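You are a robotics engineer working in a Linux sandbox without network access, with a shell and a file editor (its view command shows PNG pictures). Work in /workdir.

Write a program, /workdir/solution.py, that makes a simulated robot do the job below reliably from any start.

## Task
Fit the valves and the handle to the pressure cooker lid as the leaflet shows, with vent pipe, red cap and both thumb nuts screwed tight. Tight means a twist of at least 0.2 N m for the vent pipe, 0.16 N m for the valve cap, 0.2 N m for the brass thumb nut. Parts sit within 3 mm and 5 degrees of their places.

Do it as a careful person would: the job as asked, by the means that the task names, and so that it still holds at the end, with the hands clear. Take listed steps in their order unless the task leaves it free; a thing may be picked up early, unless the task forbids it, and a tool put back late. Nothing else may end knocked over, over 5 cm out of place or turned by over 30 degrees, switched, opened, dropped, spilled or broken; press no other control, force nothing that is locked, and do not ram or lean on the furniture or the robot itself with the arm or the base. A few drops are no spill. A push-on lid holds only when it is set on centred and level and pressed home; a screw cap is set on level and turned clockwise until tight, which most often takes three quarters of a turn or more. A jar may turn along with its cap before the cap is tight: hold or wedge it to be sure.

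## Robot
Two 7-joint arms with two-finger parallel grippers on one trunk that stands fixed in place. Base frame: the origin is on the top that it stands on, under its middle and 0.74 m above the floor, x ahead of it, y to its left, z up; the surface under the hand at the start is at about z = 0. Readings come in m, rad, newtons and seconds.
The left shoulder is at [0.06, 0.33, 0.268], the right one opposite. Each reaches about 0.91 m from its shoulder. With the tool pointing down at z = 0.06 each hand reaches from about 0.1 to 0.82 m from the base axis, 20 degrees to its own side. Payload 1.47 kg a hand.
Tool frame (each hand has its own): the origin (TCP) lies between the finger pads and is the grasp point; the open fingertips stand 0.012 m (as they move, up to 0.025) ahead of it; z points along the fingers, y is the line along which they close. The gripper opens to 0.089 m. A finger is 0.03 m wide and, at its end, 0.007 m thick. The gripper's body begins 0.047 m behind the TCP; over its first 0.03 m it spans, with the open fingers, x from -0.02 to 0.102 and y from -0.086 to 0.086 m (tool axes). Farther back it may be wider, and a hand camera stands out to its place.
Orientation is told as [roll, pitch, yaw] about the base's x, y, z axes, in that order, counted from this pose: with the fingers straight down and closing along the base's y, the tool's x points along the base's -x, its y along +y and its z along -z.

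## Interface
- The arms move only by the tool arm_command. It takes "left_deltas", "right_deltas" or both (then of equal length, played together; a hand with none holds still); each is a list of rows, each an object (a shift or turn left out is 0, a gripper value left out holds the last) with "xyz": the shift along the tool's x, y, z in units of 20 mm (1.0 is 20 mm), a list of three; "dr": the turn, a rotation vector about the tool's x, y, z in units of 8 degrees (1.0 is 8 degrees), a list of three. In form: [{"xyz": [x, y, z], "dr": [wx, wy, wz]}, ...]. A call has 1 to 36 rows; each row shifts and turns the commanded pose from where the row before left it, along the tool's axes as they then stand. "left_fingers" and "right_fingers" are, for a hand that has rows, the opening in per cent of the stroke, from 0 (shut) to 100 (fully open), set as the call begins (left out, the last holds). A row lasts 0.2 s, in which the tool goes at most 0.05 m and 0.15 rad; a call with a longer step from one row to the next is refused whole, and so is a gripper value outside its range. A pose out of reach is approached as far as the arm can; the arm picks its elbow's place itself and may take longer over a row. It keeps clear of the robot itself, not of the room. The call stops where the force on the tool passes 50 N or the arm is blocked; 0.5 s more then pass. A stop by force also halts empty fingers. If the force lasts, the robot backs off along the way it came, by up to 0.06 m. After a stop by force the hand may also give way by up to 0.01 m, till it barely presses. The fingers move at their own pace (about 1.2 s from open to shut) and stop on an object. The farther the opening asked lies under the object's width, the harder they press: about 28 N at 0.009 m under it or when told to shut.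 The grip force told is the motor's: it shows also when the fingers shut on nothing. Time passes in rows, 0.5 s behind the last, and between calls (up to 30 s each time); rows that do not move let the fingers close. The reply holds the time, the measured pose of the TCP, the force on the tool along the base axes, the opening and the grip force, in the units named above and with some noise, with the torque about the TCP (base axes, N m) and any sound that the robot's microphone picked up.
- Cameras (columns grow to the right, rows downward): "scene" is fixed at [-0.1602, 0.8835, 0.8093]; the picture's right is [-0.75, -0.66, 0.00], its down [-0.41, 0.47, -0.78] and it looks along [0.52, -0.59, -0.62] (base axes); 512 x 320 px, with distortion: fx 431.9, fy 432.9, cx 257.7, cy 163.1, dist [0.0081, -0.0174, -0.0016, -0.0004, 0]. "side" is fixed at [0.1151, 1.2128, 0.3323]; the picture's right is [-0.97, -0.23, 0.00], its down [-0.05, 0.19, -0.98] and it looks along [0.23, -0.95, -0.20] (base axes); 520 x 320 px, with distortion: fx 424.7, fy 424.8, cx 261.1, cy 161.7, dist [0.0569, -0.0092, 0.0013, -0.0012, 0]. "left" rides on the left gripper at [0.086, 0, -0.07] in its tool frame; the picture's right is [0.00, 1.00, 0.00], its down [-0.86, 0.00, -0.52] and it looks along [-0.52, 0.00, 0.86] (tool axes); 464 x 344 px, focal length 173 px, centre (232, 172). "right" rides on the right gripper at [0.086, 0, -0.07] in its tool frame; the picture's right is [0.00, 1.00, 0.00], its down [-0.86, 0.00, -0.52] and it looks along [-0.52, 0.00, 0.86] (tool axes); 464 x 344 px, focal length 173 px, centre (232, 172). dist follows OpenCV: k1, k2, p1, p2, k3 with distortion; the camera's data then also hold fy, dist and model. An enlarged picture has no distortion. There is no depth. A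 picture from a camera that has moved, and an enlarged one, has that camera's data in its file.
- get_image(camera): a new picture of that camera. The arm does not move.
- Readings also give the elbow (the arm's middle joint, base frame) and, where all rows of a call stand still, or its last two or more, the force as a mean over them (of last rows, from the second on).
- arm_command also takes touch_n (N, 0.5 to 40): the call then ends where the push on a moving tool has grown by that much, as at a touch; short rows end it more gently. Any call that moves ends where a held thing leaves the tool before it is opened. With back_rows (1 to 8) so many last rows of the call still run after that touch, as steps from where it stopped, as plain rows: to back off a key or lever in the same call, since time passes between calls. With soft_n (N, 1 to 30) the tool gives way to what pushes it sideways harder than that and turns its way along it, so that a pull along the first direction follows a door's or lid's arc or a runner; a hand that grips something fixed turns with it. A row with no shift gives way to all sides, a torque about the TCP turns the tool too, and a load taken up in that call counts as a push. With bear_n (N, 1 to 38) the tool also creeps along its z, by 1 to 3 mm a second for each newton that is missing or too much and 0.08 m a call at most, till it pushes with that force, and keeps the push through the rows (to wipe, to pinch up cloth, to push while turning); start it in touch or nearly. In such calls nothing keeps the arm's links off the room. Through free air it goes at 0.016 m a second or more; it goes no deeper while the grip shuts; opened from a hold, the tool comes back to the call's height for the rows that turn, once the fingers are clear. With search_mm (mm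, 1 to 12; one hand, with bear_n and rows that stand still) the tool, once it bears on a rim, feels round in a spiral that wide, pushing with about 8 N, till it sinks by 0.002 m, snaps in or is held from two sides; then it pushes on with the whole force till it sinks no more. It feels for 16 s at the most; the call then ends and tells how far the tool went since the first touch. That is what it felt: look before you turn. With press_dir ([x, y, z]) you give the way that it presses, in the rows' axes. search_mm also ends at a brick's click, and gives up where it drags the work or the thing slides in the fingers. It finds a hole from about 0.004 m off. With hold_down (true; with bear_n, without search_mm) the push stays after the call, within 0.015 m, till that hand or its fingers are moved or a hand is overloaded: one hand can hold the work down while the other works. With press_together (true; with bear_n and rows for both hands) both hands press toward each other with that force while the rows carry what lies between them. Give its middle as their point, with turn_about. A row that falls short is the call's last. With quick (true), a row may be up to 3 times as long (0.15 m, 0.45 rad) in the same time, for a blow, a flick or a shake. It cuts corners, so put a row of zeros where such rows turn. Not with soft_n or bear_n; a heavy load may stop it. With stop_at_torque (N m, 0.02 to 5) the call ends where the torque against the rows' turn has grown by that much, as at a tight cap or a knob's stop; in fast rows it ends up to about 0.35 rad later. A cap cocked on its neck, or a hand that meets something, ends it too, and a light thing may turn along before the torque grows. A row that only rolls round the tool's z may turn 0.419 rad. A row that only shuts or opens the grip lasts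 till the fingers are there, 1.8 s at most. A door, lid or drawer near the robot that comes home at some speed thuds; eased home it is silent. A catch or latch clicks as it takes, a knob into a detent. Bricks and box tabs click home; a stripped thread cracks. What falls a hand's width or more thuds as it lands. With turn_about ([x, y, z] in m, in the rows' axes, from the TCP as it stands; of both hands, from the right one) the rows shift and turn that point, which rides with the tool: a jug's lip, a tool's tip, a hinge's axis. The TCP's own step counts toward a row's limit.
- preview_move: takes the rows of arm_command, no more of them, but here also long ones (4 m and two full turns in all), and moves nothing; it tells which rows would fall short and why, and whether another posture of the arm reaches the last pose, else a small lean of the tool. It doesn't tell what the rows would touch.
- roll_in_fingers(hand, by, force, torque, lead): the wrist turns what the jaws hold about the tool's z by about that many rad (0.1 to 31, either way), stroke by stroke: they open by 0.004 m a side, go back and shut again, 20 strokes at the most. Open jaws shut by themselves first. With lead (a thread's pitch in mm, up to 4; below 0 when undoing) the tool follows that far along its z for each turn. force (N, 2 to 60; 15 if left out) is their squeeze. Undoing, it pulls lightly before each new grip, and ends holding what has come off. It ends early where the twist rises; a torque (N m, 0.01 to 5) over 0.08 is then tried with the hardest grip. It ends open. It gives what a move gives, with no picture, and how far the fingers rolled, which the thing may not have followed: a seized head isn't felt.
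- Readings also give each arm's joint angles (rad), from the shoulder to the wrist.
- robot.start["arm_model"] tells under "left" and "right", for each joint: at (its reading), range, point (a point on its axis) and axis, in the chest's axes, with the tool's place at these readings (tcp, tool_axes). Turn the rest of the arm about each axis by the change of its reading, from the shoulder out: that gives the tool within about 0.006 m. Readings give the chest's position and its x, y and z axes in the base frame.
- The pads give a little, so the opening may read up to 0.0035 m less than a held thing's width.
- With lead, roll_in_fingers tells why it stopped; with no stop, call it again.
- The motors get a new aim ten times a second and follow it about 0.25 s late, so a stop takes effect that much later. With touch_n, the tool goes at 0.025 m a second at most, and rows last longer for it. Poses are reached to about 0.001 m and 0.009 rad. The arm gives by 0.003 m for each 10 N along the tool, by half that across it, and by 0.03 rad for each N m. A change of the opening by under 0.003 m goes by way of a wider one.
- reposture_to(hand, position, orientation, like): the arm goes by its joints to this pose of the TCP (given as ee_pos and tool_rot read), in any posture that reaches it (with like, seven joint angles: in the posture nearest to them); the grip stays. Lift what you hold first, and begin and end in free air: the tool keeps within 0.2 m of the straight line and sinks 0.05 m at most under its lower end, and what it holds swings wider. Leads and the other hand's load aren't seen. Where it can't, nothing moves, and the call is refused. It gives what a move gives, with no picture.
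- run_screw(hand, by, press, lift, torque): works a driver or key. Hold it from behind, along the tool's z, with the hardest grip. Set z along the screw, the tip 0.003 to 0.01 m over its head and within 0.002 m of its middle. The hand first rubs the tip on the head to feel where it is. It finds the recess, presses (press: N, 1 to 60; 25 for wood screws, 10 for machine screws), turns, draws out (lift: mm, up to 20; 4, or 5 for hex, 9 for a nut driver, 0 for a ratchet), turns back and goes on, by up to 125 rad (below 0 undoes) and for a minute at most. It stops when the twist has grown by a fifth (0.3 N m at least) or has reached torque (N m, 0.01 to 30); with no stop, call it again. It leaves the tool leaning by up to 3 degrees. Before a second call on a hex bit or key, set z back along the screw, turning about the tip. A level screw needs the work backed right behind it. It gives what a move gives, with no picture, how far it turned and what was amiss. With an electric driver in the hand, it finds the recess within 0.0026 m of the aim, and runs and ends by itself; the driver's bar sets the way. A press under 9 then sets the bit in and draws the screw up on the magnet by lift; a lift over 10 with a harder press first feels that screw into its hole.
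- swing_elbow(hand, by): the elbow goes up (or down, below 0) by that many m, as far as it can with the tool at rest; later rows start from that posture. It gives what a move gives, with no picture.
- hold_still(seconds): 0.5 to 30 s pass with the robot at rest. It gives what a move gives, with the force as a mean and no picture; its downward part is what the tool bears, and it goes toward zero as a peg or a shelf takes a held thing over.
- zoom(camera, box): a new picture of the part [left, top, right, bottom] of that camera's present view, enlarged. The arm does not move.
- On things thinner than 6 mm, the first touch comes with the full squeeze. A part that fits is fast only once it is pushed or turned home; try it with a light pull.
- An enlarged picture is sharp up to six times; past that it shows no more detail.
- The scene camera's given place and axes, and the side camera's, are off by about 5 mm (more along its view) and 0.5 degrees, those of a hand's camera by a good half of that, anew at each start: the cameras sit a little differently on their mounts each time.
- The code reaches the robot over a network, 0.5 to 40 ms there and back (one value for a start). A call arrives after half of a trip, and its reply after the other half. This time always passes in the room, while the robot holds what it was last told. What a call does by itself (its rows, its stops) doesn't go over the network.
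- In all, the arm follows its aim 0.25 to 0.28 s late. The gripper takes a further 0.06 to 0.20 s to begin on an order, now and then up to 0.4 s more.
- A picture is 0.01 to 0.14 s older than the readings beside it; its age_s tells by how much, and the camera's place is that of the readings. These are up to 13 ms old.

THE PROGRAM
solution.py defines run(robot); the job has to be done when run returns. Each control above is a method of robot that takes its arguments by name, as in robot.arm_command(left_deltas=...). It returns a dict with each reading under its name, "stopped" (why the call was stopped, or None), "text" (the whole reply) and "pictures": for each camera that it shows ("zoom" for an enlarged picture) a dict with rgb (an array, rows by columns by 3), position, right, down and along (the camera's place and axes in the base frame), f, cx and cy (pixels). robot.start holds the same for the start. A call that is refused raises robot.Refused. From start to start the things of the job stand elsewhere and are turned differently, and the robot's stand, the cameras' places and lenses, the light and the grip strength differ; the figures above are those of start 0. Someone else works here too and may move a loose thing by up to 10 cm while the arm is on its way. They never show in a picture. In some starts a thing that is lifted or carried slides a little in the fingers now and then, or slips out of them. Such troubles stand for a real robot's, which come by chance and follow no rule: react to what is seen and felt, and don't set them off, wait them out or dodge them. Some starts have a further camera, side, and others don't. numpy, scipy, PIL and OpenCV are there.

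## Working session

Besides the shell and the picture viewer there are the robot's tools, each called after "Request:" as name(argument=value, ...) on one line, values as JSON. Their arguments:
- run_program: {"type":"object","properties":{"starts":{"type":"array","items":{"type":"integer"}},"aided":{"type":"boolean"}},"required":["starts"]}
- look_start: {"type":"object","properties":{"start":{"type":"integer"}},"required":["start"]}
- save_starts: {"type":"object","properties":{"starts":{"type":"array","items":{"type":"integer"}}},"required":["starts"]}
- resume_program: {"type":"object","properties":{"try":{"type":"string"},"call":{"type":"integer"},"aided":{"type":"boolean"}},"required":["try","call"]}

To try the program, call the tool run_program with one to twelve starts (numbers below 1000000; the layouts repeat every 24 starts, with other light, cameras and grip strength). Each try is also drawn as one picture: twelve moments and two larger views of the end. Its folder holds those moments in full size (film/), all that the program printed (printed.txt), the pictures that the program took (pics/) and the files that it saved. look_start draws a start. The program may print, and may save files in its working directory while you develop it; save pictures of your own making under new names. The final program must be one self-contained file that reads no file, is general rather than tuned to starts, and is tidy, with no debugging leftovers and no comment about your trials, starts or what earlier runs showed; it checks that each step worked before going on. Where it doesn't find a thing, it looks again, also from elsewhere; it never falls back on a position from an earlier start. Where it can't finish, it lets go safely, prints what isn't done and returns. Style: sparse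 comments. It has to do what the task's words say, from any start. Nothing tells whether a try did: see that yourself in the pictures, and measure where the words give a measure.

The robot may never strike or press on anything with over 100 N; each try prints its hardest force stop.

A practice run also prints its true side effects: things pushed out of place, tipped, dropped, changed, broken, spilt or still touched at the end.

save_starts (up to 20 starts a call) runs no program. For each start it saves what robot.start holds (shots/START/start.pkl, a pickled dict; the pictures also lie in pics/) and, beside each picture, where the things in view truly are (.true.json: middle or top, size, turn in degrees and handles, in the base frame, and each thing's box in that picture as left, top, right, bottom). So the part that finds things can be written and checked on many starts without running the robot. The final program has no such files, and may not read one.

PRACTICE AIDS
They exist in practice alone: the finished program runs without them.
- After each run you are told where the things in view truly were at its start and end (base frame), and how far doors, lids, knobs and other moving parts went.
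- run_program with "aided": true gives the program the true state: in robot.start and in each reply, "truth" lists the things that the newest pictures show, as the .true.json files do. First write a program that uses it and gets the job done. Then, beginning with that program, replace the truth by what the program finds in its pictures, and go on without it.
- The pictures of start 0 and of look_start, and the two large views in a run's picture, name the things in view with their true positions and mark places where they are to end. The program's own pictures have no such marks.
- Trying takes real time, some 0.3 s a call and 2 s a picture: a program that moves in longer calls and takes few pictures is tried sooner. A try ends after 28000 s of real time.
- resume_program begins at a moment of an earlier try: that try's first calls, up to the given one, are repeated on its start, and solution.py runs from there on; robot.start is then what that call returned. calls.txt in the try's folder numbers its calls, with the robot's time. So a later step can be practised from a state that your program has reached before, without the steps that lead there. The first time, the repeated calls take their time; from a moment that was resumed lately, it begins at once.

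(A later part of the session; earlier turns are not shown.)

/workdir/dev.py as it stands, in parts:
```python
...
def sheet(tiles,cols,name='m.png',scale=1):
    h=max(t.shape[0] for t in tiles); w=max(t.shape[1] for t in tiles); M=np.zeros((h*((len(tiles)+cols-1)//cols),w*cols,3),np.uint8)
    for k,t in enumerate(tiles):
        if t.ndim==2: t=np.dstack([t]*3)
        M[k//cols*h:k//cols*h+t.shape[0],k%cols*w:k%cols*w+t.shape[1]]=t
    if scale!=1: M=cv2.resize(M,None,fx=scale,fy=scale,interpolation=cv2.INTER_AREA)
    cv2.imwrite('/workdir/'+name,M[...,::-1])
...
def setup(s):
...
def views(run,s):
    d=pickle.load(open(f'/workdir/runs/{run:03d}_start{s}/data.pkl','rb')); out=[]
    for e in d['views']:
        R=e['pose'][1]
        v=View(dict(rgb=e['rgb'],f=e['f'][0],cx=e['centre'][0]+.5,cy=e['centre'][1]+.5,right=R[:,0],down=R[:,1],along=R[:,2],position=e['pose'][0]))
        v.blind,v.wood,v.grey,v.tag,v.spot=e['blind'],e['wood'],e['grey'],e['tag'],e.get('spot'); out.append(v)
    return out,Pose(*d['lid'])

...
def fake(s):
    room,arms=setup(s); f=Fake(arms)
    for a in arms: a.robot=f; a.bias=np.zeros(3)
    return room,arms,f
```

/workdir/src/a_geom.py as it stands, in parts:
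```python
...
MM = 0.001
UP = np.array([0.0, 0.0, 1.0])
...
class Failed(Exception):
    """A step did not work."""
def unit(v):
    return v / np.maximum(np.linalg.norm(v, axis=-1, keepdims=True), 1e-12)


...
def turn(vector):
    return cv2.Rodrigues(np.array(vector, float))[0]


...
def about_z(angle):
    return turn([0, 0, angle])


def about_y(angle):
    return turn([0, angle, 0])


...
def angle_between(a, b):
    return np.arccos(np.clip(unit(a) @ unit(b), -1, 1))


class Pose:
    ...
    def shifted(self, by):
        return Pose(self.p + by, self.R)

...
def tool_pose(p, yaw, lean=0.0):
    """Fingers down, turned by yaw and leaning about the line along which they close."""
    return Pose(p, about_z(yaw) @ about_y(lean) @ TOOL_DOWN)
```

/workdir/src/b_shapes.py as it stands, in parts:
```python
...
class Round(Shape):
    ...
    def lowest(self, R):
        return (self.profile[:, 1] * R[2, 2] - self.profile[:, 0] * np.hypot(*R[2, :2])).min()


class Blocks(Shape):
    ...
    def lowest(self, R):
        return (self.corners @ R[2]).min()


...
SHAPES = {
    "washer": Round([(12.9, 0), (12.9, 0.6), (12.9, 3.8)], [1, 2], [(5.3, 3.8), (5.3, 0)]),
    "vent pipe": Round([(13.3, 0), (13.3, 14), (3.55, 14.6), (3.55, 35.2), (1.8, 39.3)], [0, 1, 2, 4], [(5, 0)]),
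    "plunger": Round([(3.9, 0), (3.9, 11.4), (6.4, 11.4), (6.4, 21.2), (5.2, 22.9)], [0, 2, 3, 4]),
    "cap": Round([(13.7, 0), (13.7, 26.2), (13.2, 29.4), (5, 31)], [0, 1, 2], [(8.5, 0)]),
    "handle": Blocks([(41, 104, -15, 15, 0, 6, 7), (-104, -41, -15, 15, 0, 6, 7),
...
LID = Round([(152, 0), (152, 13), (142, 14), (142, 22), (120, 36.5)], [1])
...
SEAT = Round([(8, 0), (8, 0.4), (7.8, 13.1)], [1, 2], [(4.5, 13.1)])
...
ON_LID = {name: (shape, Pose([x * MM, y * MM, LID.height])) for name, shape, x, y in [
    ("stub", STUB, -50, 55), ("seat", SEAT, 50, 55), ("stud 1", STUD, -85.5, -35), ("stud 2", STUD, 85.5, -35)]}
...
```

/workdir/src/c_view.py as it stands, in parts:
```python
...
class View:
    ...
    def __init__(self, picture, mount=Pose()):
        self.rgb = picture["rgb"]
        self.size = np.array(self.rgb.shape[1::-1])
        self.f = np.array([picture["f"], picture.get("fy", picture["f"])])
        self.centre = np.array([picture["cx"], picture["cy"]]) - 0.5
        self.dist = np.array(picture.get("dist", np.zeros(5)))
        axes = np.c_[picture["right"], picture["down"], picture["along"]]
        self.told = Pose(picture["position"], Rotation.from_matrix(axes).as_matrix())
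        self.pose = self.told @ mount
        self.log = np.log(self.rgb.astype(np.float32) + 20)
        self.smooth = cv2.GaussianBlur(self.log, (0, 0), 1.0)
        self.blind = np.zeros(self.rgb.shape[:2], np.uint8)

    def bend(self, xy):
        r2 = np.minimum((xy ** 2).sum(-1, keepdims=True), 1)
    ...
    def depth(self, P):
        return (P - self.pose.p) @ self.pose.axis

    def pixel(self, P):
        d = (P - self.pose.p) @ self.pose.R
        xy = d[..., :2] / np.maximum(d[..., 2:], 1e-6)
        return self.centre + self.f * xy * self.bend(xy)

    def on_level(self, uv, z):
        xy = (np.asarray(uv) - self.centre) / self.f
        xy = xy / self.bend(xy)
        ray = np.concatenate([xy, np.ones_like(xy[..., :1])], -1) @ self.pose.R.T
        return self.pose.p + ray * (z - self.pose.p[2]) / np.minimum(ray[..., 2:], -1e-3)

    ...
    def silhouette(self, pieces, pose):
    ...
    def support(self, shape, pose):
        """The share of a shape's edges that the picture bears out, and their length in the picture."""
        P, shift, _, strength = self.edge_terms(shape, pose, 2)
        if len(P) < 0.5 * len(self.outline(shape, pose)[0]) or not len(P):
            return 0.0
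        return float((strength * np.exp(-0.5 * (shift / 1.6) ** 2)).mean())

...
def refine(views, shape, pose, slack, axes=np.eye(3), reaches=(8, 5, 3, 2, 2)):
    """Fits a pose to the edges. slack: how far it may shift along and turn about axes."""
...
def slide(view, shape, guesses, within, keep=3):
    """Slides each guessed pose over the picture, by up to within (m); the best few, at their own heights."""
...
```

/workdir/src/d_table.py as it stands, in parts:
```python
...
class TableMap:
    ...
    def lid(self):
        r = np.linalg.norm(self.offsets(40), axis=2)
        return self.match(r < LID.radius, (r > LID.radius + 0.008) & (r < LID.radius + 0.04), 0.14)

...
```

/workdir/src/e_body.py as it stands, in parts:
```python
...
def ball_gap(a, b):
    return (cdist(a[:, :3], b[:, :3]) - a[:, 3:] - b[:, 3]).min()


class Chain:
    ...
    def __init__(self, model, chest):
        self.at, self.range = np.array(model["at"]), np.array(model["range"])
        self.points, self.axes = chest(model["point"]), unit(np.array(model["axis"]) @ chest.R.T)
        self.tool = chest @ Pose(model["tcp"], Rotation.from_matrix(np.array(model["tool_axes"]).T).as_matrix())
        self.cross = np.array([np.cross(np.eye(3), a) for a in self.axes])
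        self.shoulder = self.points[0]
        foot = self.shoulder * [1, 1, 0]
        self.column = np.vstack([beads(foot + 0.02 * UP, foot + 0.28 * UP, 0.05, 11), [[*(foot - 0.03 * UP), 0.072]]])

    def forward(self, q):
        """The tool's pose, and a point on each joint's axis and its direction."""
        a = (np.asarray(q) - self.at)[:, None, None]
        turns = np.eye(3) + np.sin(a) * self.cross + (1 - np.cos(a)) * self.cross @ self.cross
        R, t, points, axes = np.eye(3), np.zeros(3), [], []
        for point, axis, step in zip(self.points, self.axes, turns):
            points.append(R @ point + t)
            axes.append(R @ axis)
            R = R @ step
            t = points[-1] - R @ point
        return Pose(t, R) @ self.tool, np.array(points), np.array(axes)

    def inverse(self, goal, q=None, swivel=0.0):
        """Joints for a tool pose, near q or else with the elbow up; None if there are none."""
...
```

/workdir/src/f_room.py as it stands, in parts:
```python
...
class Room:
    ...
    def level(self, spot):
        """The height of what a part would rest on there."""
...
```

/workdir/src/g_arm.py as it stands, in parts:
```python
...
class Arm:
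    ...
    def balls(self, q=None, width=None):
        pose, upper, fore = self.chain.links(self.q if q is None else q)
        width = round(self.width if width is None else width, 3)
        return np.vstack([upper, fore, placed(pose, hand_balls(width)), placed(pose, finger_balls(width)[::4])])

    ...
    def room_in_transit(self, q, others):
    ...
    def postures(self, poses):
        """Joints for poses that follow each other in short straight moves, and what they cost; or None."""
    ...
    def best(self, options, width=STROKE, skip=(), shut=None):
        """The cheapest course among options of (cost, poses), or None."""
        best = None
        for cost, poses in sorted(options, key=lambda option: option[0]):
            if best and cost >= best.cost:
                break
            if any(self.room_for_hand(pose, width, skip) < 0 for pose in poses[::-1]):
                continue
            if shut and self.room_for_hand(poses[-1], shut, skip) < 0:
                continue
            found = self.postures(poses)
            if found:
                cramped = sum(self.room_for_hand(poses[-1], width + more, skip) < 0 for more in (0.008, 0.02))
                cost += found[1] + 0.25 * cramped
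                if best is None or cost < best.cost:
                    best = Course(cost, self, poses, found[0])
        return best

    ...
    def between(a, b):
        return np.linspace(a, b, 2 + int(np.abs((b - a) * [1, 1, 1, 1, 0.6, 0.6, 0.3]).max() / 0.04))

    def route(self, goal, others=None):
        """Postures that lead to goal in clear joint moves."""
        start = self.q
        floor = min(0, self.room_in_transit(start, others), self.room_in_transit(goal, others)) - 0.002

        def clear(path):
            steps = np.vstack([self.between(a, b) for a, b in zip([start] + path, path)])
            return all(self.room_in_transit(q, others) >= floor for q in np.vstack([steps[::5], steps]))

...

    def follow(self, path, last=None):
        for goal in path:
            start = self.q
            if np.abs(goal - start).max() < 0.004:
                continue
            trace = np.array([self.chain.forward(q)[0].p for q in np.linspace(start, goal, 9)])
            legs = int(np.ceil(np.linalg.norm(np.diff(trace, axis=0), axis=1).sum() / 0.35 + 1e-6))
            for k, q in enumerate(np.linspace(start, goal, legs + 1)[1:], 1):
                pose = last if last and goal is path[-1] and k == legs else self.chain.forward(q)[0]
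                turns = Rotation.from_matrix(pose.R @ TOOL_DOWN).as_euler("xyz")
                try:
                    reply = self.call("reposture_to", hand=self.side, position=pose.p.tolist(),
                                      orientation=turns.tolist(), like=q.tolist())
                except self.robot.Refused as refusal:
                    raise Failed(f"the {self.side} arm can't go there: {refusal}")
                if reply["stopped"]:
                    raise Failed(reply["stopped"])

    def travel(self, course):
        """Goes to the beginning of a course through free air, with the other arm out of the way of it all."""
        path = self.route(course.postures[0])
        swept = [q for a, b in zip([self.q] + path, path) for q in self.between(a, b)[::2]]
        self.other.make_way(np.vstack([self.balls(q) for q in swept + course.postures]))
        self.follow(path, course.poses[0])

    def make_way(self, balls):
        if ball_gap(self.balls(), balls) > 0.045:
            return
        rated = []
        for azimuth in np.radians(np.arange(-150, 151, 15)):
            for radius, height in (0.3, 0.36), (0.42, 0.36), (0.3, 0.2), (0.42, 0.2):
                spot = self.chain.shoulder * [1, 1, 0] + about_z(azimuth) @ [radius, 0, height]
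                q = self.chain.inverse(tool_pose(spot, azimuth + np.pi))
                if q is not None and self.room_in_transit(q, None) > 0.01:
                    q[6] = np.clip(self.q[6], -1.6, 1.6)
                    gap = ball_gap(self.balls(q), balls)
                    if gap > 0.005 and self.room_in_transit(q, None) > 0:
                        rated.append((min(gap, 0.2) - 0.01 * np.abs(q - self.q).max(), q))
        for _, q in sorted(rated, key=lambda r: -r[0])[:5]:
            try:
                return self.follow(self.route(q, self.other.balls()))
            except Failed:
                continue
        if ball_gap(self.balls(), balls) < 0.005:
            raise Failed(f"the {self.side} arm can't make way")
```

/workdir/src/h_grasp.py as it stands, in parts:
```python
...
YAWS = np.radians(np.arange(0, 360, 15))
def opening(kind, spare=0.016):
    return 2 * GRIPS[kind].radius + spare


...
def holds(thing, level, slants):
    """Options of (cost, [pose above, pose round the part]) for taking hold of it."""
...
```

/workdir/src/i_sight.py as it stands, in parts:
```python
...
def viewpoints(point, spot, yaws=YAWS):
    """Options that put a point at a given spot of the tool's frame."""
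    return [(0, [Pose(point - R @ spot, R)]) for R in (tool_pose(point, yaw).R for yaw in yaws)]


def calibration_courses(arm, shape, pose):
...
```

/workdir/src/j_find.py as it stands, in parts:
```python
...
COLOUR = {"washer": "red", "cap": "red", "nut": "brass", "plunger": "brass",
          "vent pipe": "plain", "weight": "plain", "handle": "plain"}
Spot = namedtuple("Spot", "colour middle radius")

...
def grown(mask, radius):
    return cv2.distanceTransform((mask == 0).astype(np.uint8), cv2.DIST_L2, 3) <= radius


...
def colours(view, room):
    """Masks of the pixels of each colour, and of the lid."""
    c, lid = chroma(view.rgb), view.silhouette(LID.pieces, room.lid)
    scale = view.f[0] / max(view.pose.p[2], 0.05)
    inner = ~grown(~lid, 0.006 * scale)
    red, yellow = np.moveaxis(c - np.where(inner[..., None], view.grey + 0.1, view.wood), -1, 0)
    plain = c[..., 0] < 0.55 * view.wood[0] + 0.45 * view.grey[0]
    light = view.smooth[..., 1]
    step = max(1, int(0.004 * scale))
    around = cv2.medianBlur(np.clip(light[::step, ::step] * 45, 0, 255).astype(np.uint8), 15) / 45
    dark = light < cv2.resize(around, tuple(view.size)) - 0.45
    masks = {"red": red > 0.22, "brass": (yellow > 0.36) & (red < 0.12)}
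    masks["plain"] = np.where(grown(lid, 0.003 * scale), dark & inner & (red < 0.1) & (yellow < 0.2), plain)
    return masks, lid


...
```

```bash
cd /workdir; python3 - <<'E'
p='src/g_arm.py'; t=open(p).read()
a=t.index('    def route(self'); b=t.index('    def follow(')
t=t[:a]+'''    def posture_at(self, azimuth, radius, height):
        spot = self.chain.shoulder * [1, 1, 0] + about_z(azimuth) @ [radius, 0, height]
        return self.chain.inverse(tool_pose(spot, azimuth + np.pi))

    def route(self, goal, others=None):
        """Postures that lead to goal in clear joint moves."""
        start = self.q
        floor = min(0, self.room_in_transit(start, others), self.room_in_transit(goal, others)) - 0.002

        def clear(*path):
            steps = np.vstack([self.between(a, b) for a, b in zip(path, path[1:])])
            return all(self.room_in_transit(q, others) >= floor for q in np.vstack([steps[3::7], steps]))

        def raised(q, height):
            pose = self.chain.forward(q)[0]
            inward = unit((self.chain.shoulder - pose.p) * [1, 1, 0])
            for pull in 0, 0.05, 0.1:
                higher = self.chain.inverse(pose.shifted(UP * max(0, height - pose.p[2]) + pull * inward), q)
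                if higher is not None:
                    return higher
            return q

        if clear(start, goal):
            return [goal]
        trees = [[start]], [[goal]]
        for height in 0.17, 0.25, 0.34, 0.42:
            a, b = raised(start, height), raised(goal, height)
            for path in [a, goal], [b, goal], [a, b, goal]:
                if clear(start, *path):
                    return path
            for tree, q in zip(trees, (a, b)):
                tree += [tree[0] + [q]] * clear(tree[0][0], q)
        random = np.random.default_rng(0)
        for _ in range(400):
            via = self.posture_at(0, random.uniform(0.2, 0.55), random.uniform(0.12, 0.45))
            if via is None:
                continue
            via[[0, 2, 6]] = (start + random.random(7) * (goal - start) + random.normal(0, 0.5, 7))[[0, 2, 6]]
            if np.abs(via).max() > 2.9 or self.room_in_transit(via, others) < 0:
                continue
            links = []
            for tree in trees:
                nearest = sorted(tree, key=lambda path: np.abs(path[-1] - via)[:6].sum() + 0.5 * len(path))[:3]
                links.append(next((path for path in nearest if clear(path[-1], via)), None))
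                if links[-1]:
                    tree.append(links[-1] + [via])
            if all(links):
                return links[0][1:] + [via] + links[1][::-1]
        raise Failed(f"no clear way for the {self.side} arm")

'''+t[b:]
a=t.index('        rated = []\n        for azimuth in np.radians(np.arange(-150'); b=t.index('        for _, q in sorted(rated')
t=t[:a]+'''        rated = []
        for azimuth in np.sign(self.chain.shoulder[1]) * np.radians(np.arange(-60, 151, 15)):
            for radius, height in (0.3, 0.36), (0.42, 0.36), (0.3, 0.2), (0.42, 0.2), (0.2, 0.25):
                q = self.posture_at(azimuth, radius, height)
                if q is not None:
                    q[6] = np.clip(self.q[6], -1.6, 1.6)
                    gap = ball_gap(self.balls(q), balls)
                    if gap > 0.01 and self.room_in_transit(q, None) > 0.005:
                        rated.append((min(gap, 0.15) - 0.02 * np.abs(q - self.q).max(), q))
'''+t[b:]
open(p,'w').write(t)
E
cat > t.py <<'E'
exec(open('/workdir/dev.py').read())
for s in range(int(sys.argv[1]),24,2):
    room,arms,f=fake(s); t0=time.time(); bad=[]
    def go(c,tag):
        try: c.arm.travel(c)
        except Failed as e: bad.append((tag,c.arm.side[0],str(e)))
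    opts=viewpoints(room.lid(UP * LID.height), np.array([-0.03, 0, 0.22]))
    go(min((c for c in (a.best(opts) for a in arms) if c),key=lambda c:c.cost),'lid')
    for arm in arms:
        cs=calibration_courses(arm,SEAT,room.lid@ON_LID['seat'][1])
        if not cs: bad.append(('nocal',arm.side))
        for c in cs or []: go(c,'cal')
    for th in room.loose:
        if th.kind=='board': continue
        n=0
        for arm in arms:
            lv=room.level(th.middle)
            c=arm.best(holds(th,lv,[0]),opening(th.kind),[th],opening(th.kind,0)) or arm.best(holds(th,lv,[20,35,45,60,90]),opening(th.kind),[th],opening(th.kind,0))
            if c:
                n+=1; arm.readings[arm.side+'_gripper_width']=opening(th.kind); go(c,th.kind)
                c=arm.best(viewpoints(room.lid(UP*LID.height),np.array([0,0,0.1])),0.04)
                if c: go(c,'back from '+th.kind)
        if not n: bad.append(('unreachable',th.kind,th.middle,th.pose.axis))
    print(s,f.n,round(f.len),round(time.time()-t0),bad,flush=True)
E
(python3 t.py 0 > a.txt & python3 t.py 1 > b.txt; wait); cat a.txt b.txt
```

```text
0 85 61 24 []
2 87 62 26 []
4 58 46 20 [('handle', 'r', "the left arm can't make way")]
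6 94 69 28 []
8 81 56 27 []
10 69 48 23 []
12 89 70 26 []
14 70 48 19 []
16 85 64 26 []
18 78 54 28 []
20 87 69 27 []
22 62 55 19 [('unreachable', 'cap', array([ 0.173, -0.161,  0.008]), array([-0.974,  0.225,  0.   ]))]
1 69 55 26 [('back from handle', 'l', "the right arm can't make way")]
3 58 48 22 []
5 77 61 20 [('unreachable', 'cap', array([ 0.024, -0.212,  0.013]), array([ 0.656, -0.754,  0.035]))]
7 72 53 25 [('nut', 'l', "the right arm can't make way")]
9 94 67 31 []
11 77 49 42 [('back from nut', 'l', "the right arm can't make way")]
13 73 52 19 []
15 69 49 16 []
17 59 49 15 [('unreachable', 'plunger', array([ 0.459, -0.346,  0.003]), array([-0.766, -0.643,  0.   ]))]
19 83 67 29 [('nocal', 'right')]
21 78 60 28 []
23 58 52 23 []
```

```bash
cd /workdir; python3 - <<'E'
t=open('t.py').read()
t=t.replace("range(int(sys.argv[1]),24,2)","(4,1,7,11)").replace("except Failed as e: bad.append((tag,c.arm.side[0],str(e)))","""except Failed as e:
            a=c.arm; o=a.other; path=a.route(c.postures[0]); swept=[q for x,y in zip([a.q]+path,path) for q in a.between(x,y)[::2]]
            B=np.vstack([a.balls(q) for q in swept+c.postures])
            print(s,tag,a.side,a.pose.p,a.q,'->',c.poses[0].p,[p for p in path],'other',o.pose.p,o.q,ball_gap(a.balls(),o.balls()),ball_gap(B,o.balls()))
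            G=[]
            for az in np.sign(o.chain.shoulder[1])*np.radians(np.arange(-60,151,30)):
                q=o.posture_at(az,0.3,0.3); G.append((ball_gap(o.balls(q),B),o.room_in_transit(q,None)))
            print(np.array(G).T)""")
open('t2.py','w').write(t)
E
python3 t2.py
```

```text
4 handle right [ 0.37  -0.241  0.136] [ 0.279 -0.37   0.     2.691  0.     0.82   0.018] -> [0.152 0.086 0.127] [array([ 1.353,  0.   ,  0.   ,  2.354,  0.   ,  0.787, -0.2  ])] other [0.357 0.033 0.36 ] [ 0.786 -0.193  0.     1.869  0.     1.466  1.6  ] 0.16532824238656105 -0.00891116150570859
[[-0.081  0.033  0.072  0.059  0.071  0.078  0.07   0.098]
 [-0.025 -0.039 -0.081 -0.181 -0.181 -0.145 -0.245 -0.245]]
4 58 46 22 []
1 back from handle left [ 0.043 -0.2    0.127] [ 1.603  0.312  0.     1.943  0.     0.886 -0.753] -> [ 0.383 -0.241  0.137] [array([ 1.603,  0.185,  0.   ,  1.493,  0.   ,  1.463, -0.753]), array([1.056, 0.734, 0.   , 1.251, 0.   , 1.156, 0.009])] other [-0.15  -0.694  0.2  ] [-2.095 -0.132  0.     2.27  -0.     1.004  0.007] 0.022497035357123586 -0.028225332340812447
[[-0.075 -0.066 -0.062 -0.071 -0.07  -0.081 -0.078 -0.08 ]
 [ 0.101  0.101  0.101  0.101  0.101  0.101  0.101  0.101]]
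1 69 55 27 []
7 nut left [0.357 0.033 0.2  ] [ 0.786 -0.132  0.     2.27   0.     1.004  0.04 ] -> [-0.017 -0.246  0.099] [array([1.704, 0.392, 0.   , 1.208, 0.   , 1.542, 0.046]), array([1.704, 0.509, 0.   , 1.733, 0.   , 0.899, 0.046])] other [ 0.313 -0.151  0.137] [ 0.616 -0.42   0.     2.731 -0.     0.83   0.093] 0.06529089514213021 -0.0675431051925768
[[-0.082 -0.067 -0.08  -0.08  -0.078 -0.079 -0.087 -0.074]
 [ 0.101  0.101  0.101  0.101  0.101  0.101  0.101  0.101]]
7 72 53 23 []
11 back from nut left [ 0.157 -0.234  0.099] [1.4   0.482 0.    1.776 0.    0.884 0.056] -> [ 0.383 -0.163  0.137] [array([ 0.991,  0.486,  0.   ,  1.654,  0.   ,  1.002, -0.057])] other [ 0.465 -0.221  0.2  ] [ 0.262 -0.132  0.     2.27   0.     1.004 -0.047] 0.019878722316798166 -0.00018791945438317859
[[-0.068 -0.081  0.002 -0.027 -0.036 -0.051 -0.033 -0.034]
 [ 0.101  0.101  0.101  0.101  0.101  0.101  0.101  0.101]]
11 77 49 47 []
```

```bash
cd /workdir; python3 - <<'E'
p='src/g_arm.py'; t=open(p).read()
a=t.index('        path = self.route(course.postures[0])'); b=t.index('    def make_way(')
t=t[:a]+'''        path = self.route(course.postures[0])
        swept = [q for a, b in zip([self.q] + path, path) for q in self.between(a, b)[::2]]
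        try:
            self.other.make_way(np.vstack([self.balls(q) for q in swept + course.postures]))
        except Failed:
            self.other.make_way(np.vstack([self.balls(q) for q in course.postures]))
            path = self.route(course.postures[0], self.other.balls())
        self.follow(path, course.poses[0])

'''+t[b:]
t=t.replace("(0.42, 0.2), (0.2, 0.25):","(0.42, 0.2), (0.2, 0.25), (0.22, 0.42):")
t=t.replace('''                cost += found[1] + 0.25 * cramped
''','''                crowding = 0.02 - ball_gap(self.balls(found[0][-1]), self.other.chain.turret)
                cost += found[1] + 0.25 * cramped + 30 * max(0, crowding)
''')
open(p,'w').write(t)
p='src/e_body.py'; t=open(p).read()
t=t.replace('''
    def forward(self, q):''','''        self.turret = np.array([[*(self.shoulder + 0.05 * UP), 0.14]])

    def forward(self, q):''')
open(p,'w').write(t)
E
sed -i 's/range(int(sys.argv\[1\]),24,2)/eval(sys.argv[1])/' t.py; (python3 t.py 4,1 > a.txt & python3 t.py 7,11 > b.txt; wait); cat a.txt b.txt; cp t.py t_route.py
python3 - <<'E'
exec(open('/workdir/dev.py').read())
tiles=[]
for s in range(12):
    vs,lid=views(14,s); z=[v for v in vs if v.tag=='zoom']; print(s,len(z),end='; ')
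    if s in (0,3,5,8):
        for v in z:
            im=cv2.resize(v.rgb,(232,172),interpolation=cv2.INTER_AREA); cv2.putText(im,f'{s} {v.spot[0]} {v.spot[2]*1000:.0f}',(2,12),0,0.45,(255,255,0)); tiles.append(im)
sheet(tiles,8)
E
```

```text
4 70 53 27 []
1 71 57 28 []
7 85 62 30 []
11 76 49 47 []
0 16; 1 23; 2 14; 3 22; 4 29; 5 12; 6 22; 7 17; 8 27; 9 22; 10 23; 11 18; 
```

View /workdir/m.png

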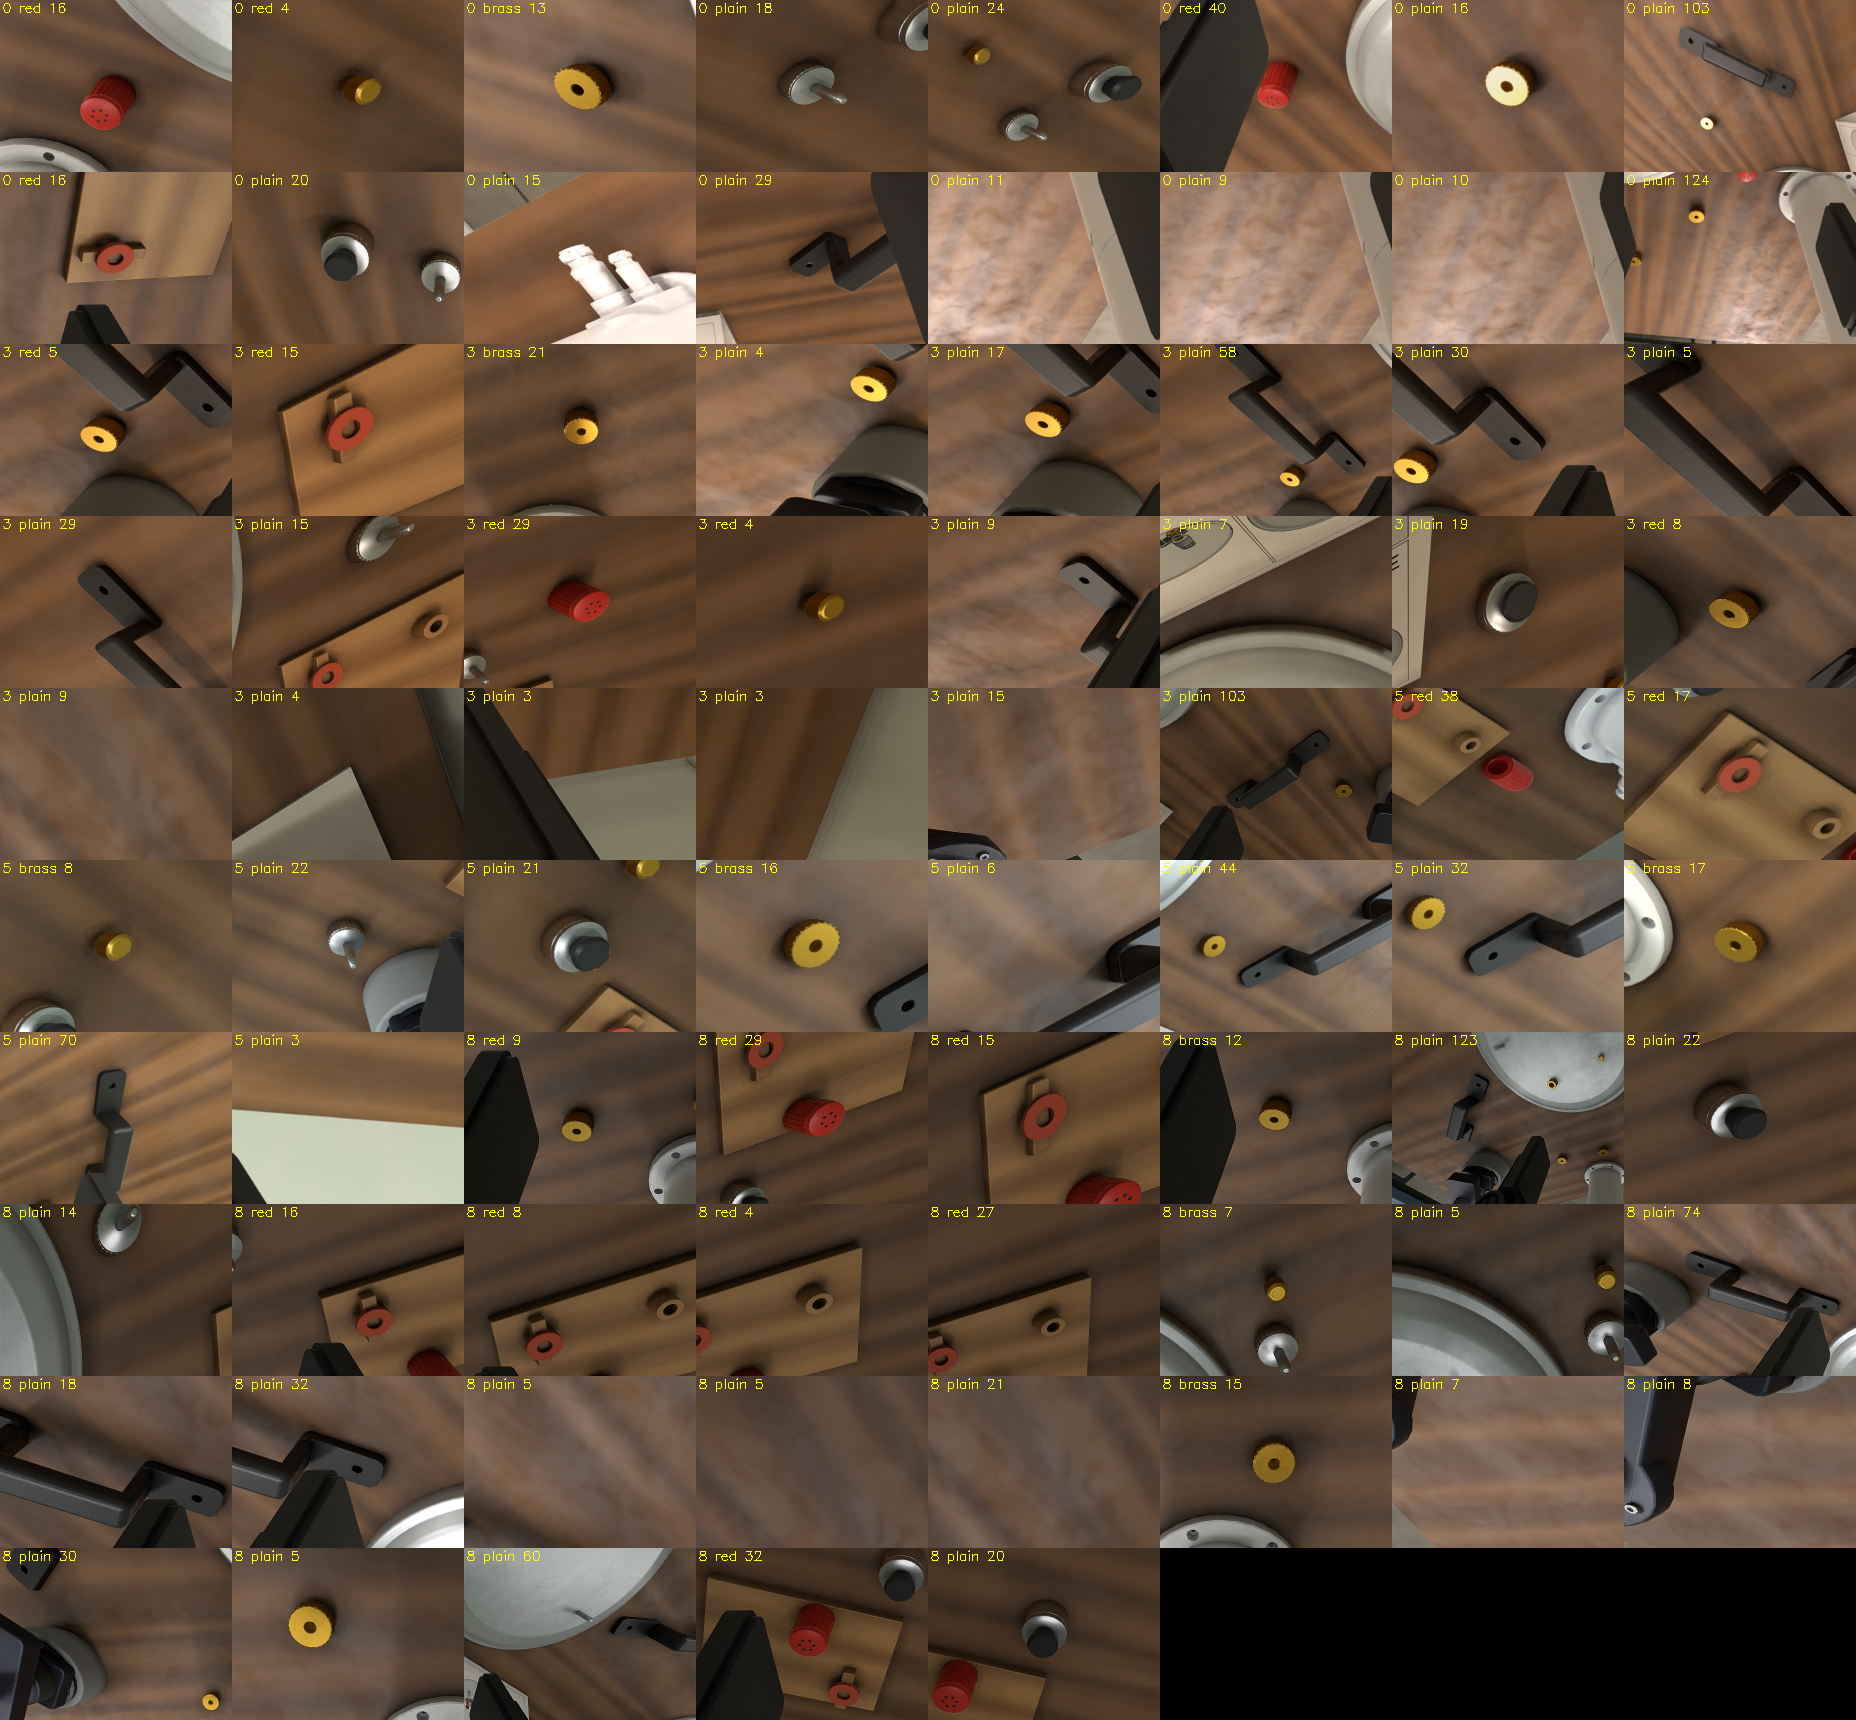

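```bash
cd /workdir; python3 - <<'E'
p='src/c_view.py'; t=open(p).read()
t=t.replace('''        self.blind = np.zeros(self.rgb.shape[:2], np.uint8)
''','''        self.blind = np.zeros(self.rgb.shape[:2], np.uint8)
        self.edge_maps = cache(self.edge_maps)
''')
open(p,'w').write(t)
p='src/e_body.py'; t=open(p).read()
t=t.replace('''[[*(foot - 0.03 * UP), 0.072]]])''','''
                                 [[*(foot - 0.03 * UP), 0.072], [*(foot + [-0.075, 0, 0.03]), 0.035]]])''').replace("11), \n","11),\n")
open(p,'w').write(t)
p='src/j_find.py'; t=open(p).read()
t=t.replace('''    masks = {"red": red > 0.22, "brass": (yellow > 0.36) & (red < 0.12)}
''','''    gleam = (view.rgb[..., :2].min(2) > 240) & ~lid
    masks = {"red": (red > 0.25) & (yellow < 0.12), "brass": (yellow > 0.36) | gleam}
''')
t+='''

def rests(kind):
    """Ways in which a part may lie about."""
    if kind == "board":
        return [about_z(a) for a in np.radians(np.arange(0, 360, 5))]
    if kind == "handle":
        return [about_z(a) @ turn([roll, 0, 0]) for a in np.radians(np.arange(0, 180, 5))
                for roll in np.radians([0, 90, -90, 180])]
    tilts = {"washer": [30], "nut": [30, 90]}.get(kind, [25, 90])
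    turns = [about_z(a) @ about_y(np.radians(tilt)) for tilt in tilts for a in YAWS[::1 if tilt == 90 else 3]]
    return [np.eye(3)] + [about_y(np.pi)] * (kind in ("cap", "plunger", "weight")) + turns


def rested(shape, R, spot):
    """The pose of a part that is turned by R, with its middle over a spot and its lowest point at that height."""
    middle = R @ shape.middle
    return Pose(spot - [middle[0], middle[1], shape.lowest(R)], R)


def features(view, masks, kind, pose):
    shape = SHAPES[kind]
    inside = view.silhouette(shape.pieces, pose)
    scale = view.f[0] / view.depth(pose(shape.middle))
    ring = grown(inside, 1.5 + 4 * MM * scale) & ~grown(inside, 1.5 + 1 * MM * scale) & (view.blind == 0)
    inside = inside & (view.blind == 0)
    if not ring.any() or not inside.any():
        return np.zeros(4)
    mask = masks[COLOUR[kind]]
    return np.array([view.support(shape, pose), mask[inside].mean(), mask[ring].mean(), inside.sum() / scale ** 2 * 1e6])


def candidates(view, room, kind, near, within):
    shape, level = SHAPES[kind], room.level(near)
    guesses = []
    for R in rests(kind):
        height = level + (R @ shape.middle)[2] - shape.lowest(R)
        guesses.append(rested(shape, R, view.on_level(view.pixel(near), height) + UP * (level - height)))
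    plain = slide(view, shape, guesses[:1], within, 1) if kind != "handle" else []
    return [refine([view], shape, guess, LOOSE, reaches=(5, 3, 2, 2))
            for guess in plain + slide(view, shape, guesses, within, 3)]
'''
t=t.replace('''Spot = namedtuple''','''LOOSE = np.array([5 * MM, 5 * MM, 4 * MM, 0.1, 0.1, 0.1])
Spot = namedtuple''')
open(p,'w').write(t)
E
cat > t.py <<'E'
exec(open('/workdir/dev.py').read())
out=[]
for s in range(int(sys.argv[1]),12,2):
    room,arms=setup(s); vs,room.lid=views(14,s); things=room.loose; room.loose=[]; t0=time.time()
    for i,v in enumerate(vs):
        if v.tag!='zoom': continue
        masks,_=colours(v,room); near=v.spot[1]
        for kind in SHAPES:
            if (kind=='handle')!=(v.spot[2]>0.045): continue
            for pose in candidates(v,room,kind,near,v.spot[2]+0.012 if kind!='handle' else 0.06):
                m=pose(SHAPES[kind].middle); ray=unit(m-v.pose.p)
                ok=[t for t in things if t.kind==kind and np.linalg.norm(np.cross(t.middle-m,ray))<0.006]
                ang=np.degrees(angle_between(ok[0].pose.axis,pose.axis)) if ok else -1
                out.append((s,i,kind,ang,features(v,masks,kind,pose),(pose.p,pose.R),(m-ok[0].middle) if ok else None))
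    print(s,time.time()-t0,flush=True)
pickle.dump(out,open(f'cand{sys.argv[1]}.pkl','wb'))
E
(python3 t.py 0 > a.txt & python3 t.py 1 > b.txt; wait); cat a.txt b.txt
cat > t2.py <<'E'
exec(open('/workdir/dev.py').read())
C=pickle.load(open('cand0.pkl','rb'))+pickle.load(open('cand1.pkl','rb'))
for kind in SHAPES:
    best={}
    for c in C:
        if c[2]==kind:
            cls='good' if 0<=c[3]<15 or (kind in('nut','washer') and c[3]>165) else 'pose' if c[3]>=0 else 'false'
            sc=c[4][0]+0.5*min(c[4][1],0.6)-0.5*c[4][2]
            k=(cls,c[0],c[1])
            if k not in best or sc>best[k][0]: best[k]=(sc,c)
    for cls,rev in (('good',1),('pose',-1),('false',-1)):
        L=sorted([v for k,v in best.items() if k[0]==cls],key=lambda x:rev*x[0])
        print(kind,cls,len(L),' | '.join(f"{c[0]}/{c[1]} {sc:.2f} {np.round(c[4][:3],2)} {c[3]:.0f}" for sc,c in L[:4]), 'median',np.round(np.median([x[0] for x in L]),2) if L else '')
E
python3 t2.py
```

```text
0 26.177326917648315
2 25.60638165473938
4 49.18028497695923
6 37.54539394378662
8 44.66306662559509
10 32.5708122253418
1 39.57170248031616
3 38.709129095077515
5 21.503440380096436
7 24.774089097976685
9 37.24040150642395
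11 25.426954746246338
washer good 13 1/1 1.18 [0.88 0.84 0.  ] 4 | 0/13 1.20 [0.9  0.76 0.  ] 3 | 7/4 1.21 [0.91 0.82 0.  ] 4 | 3/2 1.21 [0.91 0.81 0.  ] 4 median 1.22
washer pose 13 1/1 1.12 [0.82 0.84 0.  ] 29 | 4/3 1.08 [0.78 0.79 0.  ] 29 | 8/5 0.99 [0.69 0.78 0.  ] 28 | 9/6 0.91 [0.61 0.71 0.  ] 27 median 0.87
washer false 207 11/16 0.87 [0.87 0.   0.  ] -1 | 0/1 0.85 [0.68 0.35 0.01] -1 | 9/3 0.79 [0.55 0.92 0.12] -1 | 11/9 0.78 [0.61 0.99 0.27] -1 median 0.53
vent pipe good 16 7/10 1.03 [0.74 0.57 0.  ] 2 | 6/19 1.12 [0.85 0.56 0.01] 1 | 5/6 1.13 [0.83 0.67 0.  ] 1 | 9/17 1.13 [0.83 0.71 0.  ] 1 median 1.15
vent pipe pose 16 5/6 1.01 [0.71 0.67 0.  ] 88 | 1/9 0.92 [0.62 0.87 0.  ] 26 | 10/18 0.92 [0.64 0.71 0.05] 23 | 0/5 0.92 [0.62 0.66 0.01] 87 median 0.9
vent pipe false 203 0/10 0.92 [0.62 0.69 0.  ] -1 | 4/34 0.78 [0.61 0.37 0.02] -1 | 3/4 0.78 [0.75 0.06 0.  ] -1 | 11/11 0.76 [0.57 0.79 0.23] -1 median 0.49
plunger good 11 8/19 1.11 [0.81 0.91 0.  ] 2 | 7/8 1.15 [0.85 0.93 0.  ] 1 | 3/15 1.18 [0.88 0.91 0.  ] 0 | 11/6 1.18 [0.88 0.91 0.  ] 1 median 1.2
plunger pose 11 10/3 1.06 [0.76 0.95 0.  ] 93 | 7/8 0.95 [0.65 0.9  0.  ] 94 | 9/14 0.94 [0.64 0.77 0.  ] 91 | 6/8 0.93 [0.66 0.94 0.06] 16 median 0.91
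plunger false 212 7/8 0.91 [0.65 0.79 0.08] -1 | 3/15 0.86 [0.58 0.76 0.04] -1 | 9/14 0.85 [0.67 0.83 0.23] -1 | 5/5 0.82 [0.55 0.74 0.05] -1 median 0.52
cap good 17 10/6 0.17 [0.   0.34 0.  ] 0 | 0/1 0.18 [0.   0.35 0.  ] 1 | 9/3 1.14 [0.84 0.66 0.  ] 1 | 4/5 1.15 [0.85 0.84 0.  ] 0 median 1.18
cap pose 17 5/1 1.19 [0.89 0.95 0.  ] 89 | 4/5 1.11 [0.84 0.98 0.06] 20 | 10/16 1.10 [0.8  0.65 0.  ] 92 | 3/13 1.09 [0.79 0.66 0.  ] 92 median 1.05
cap false 206 7/6 0.91 [0.64 0.9  0.06] -1 | 1/1 0.84 [0.54 0.64 0.  ] -1 | 4/3 0.79 [0.55 0.48 0.  ] -1 | 1/9 0.76 [0.76 0.   0.  ] -1 median 0.44
handle good 19 10/27 0.68 [0.54 0.85 0.31] 1 | 10/10 0.75 [0.58 0.68 0.25] 2 | 4/24 0.79 [0.74 0.74 0.5 ] 4 | 9/20 0.90 [0.7  0.69 0.21] 1 median 1.1
handle pose 6 8/22 0.90 [0.65 0.67 0.1 ] 92 | 3/7 0.82 [0.56 0.7  0.08] 94 | 5/15 0.71 [0.54 0.66 0.25] 96 | 1/7 0.68 [0.48 0.68 0.21] 83 median 0.7
handle false 21 10/27 0.93 [0.72 0.97 0.19] -1 | 9/29 0.84 [0.57 0.67 0.05] -1 | 2/12 0.84 [0.59 0.64 0.11] -1 | 1/7 0.81 [0.56 0.61 0.1 ] -1 median 0.64
nut good 40 4/32 0.30 [0.   0.96 0.  ] 5 | 0/10 0.92 [0.79 0.27 0.  ] 4 | 7/2 0.96 [0.66 0.89 0.  ] 4 | 6/1 1.01 [0.71 0.81 0.  ] 2 median 1.07
nut pose 40 8/29 1.07 [0.82 0.99 0.09] 22 | 11/5 1.03 [0.73 0.98 0.  ] 35 | 8/1 1.03 [0.73 0.81 0.  ] 34 | 10/1 1.03 [0.73 0.84 0.  ] 33 median 0.95
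nut false 185 8/32 0.84 [0.84 0.   0.  ] -1 | 1/1 0.82 [0.82 0.   0.  ] -1 | 2/9 0.82 [0.82 0.   0.  ] -1 | 2/5 0.82 [0.72 0.84 0.41] -1 median 0.55
weight good 19 7/11 0.22 [0.   0.44 0.  ] 3 | 10/24 0.99 [0.69 0.62 0.  ] 2 | 2/17 1.09 [0.8  0.59 0.  ] 1 | 7/18 1.10 [0.8  0.62 0.  ] 1 median 1.16
weight pose 19 9/18 0.97 [0.67 0.76 0.  ] 176 | 0/6 0.96 [0.66 0.67 0.  ] 18 | 11/25 0.92 [0.62 0.93 0.  ] 177 | 1/23 0.91 [0.61 0.63 0.  ] 88 median 0.82
weight false 209 4/18 0.93 [0.63 0.73 0.  ] -1 | 7/22 0.90 [0.6  0.76 0.01] -1 | 0/15 0.90 [0.6  0.68 0.01] -1 | 3/18 0.87 [0.57 0.74 0.  ] -1 median 0.35
```

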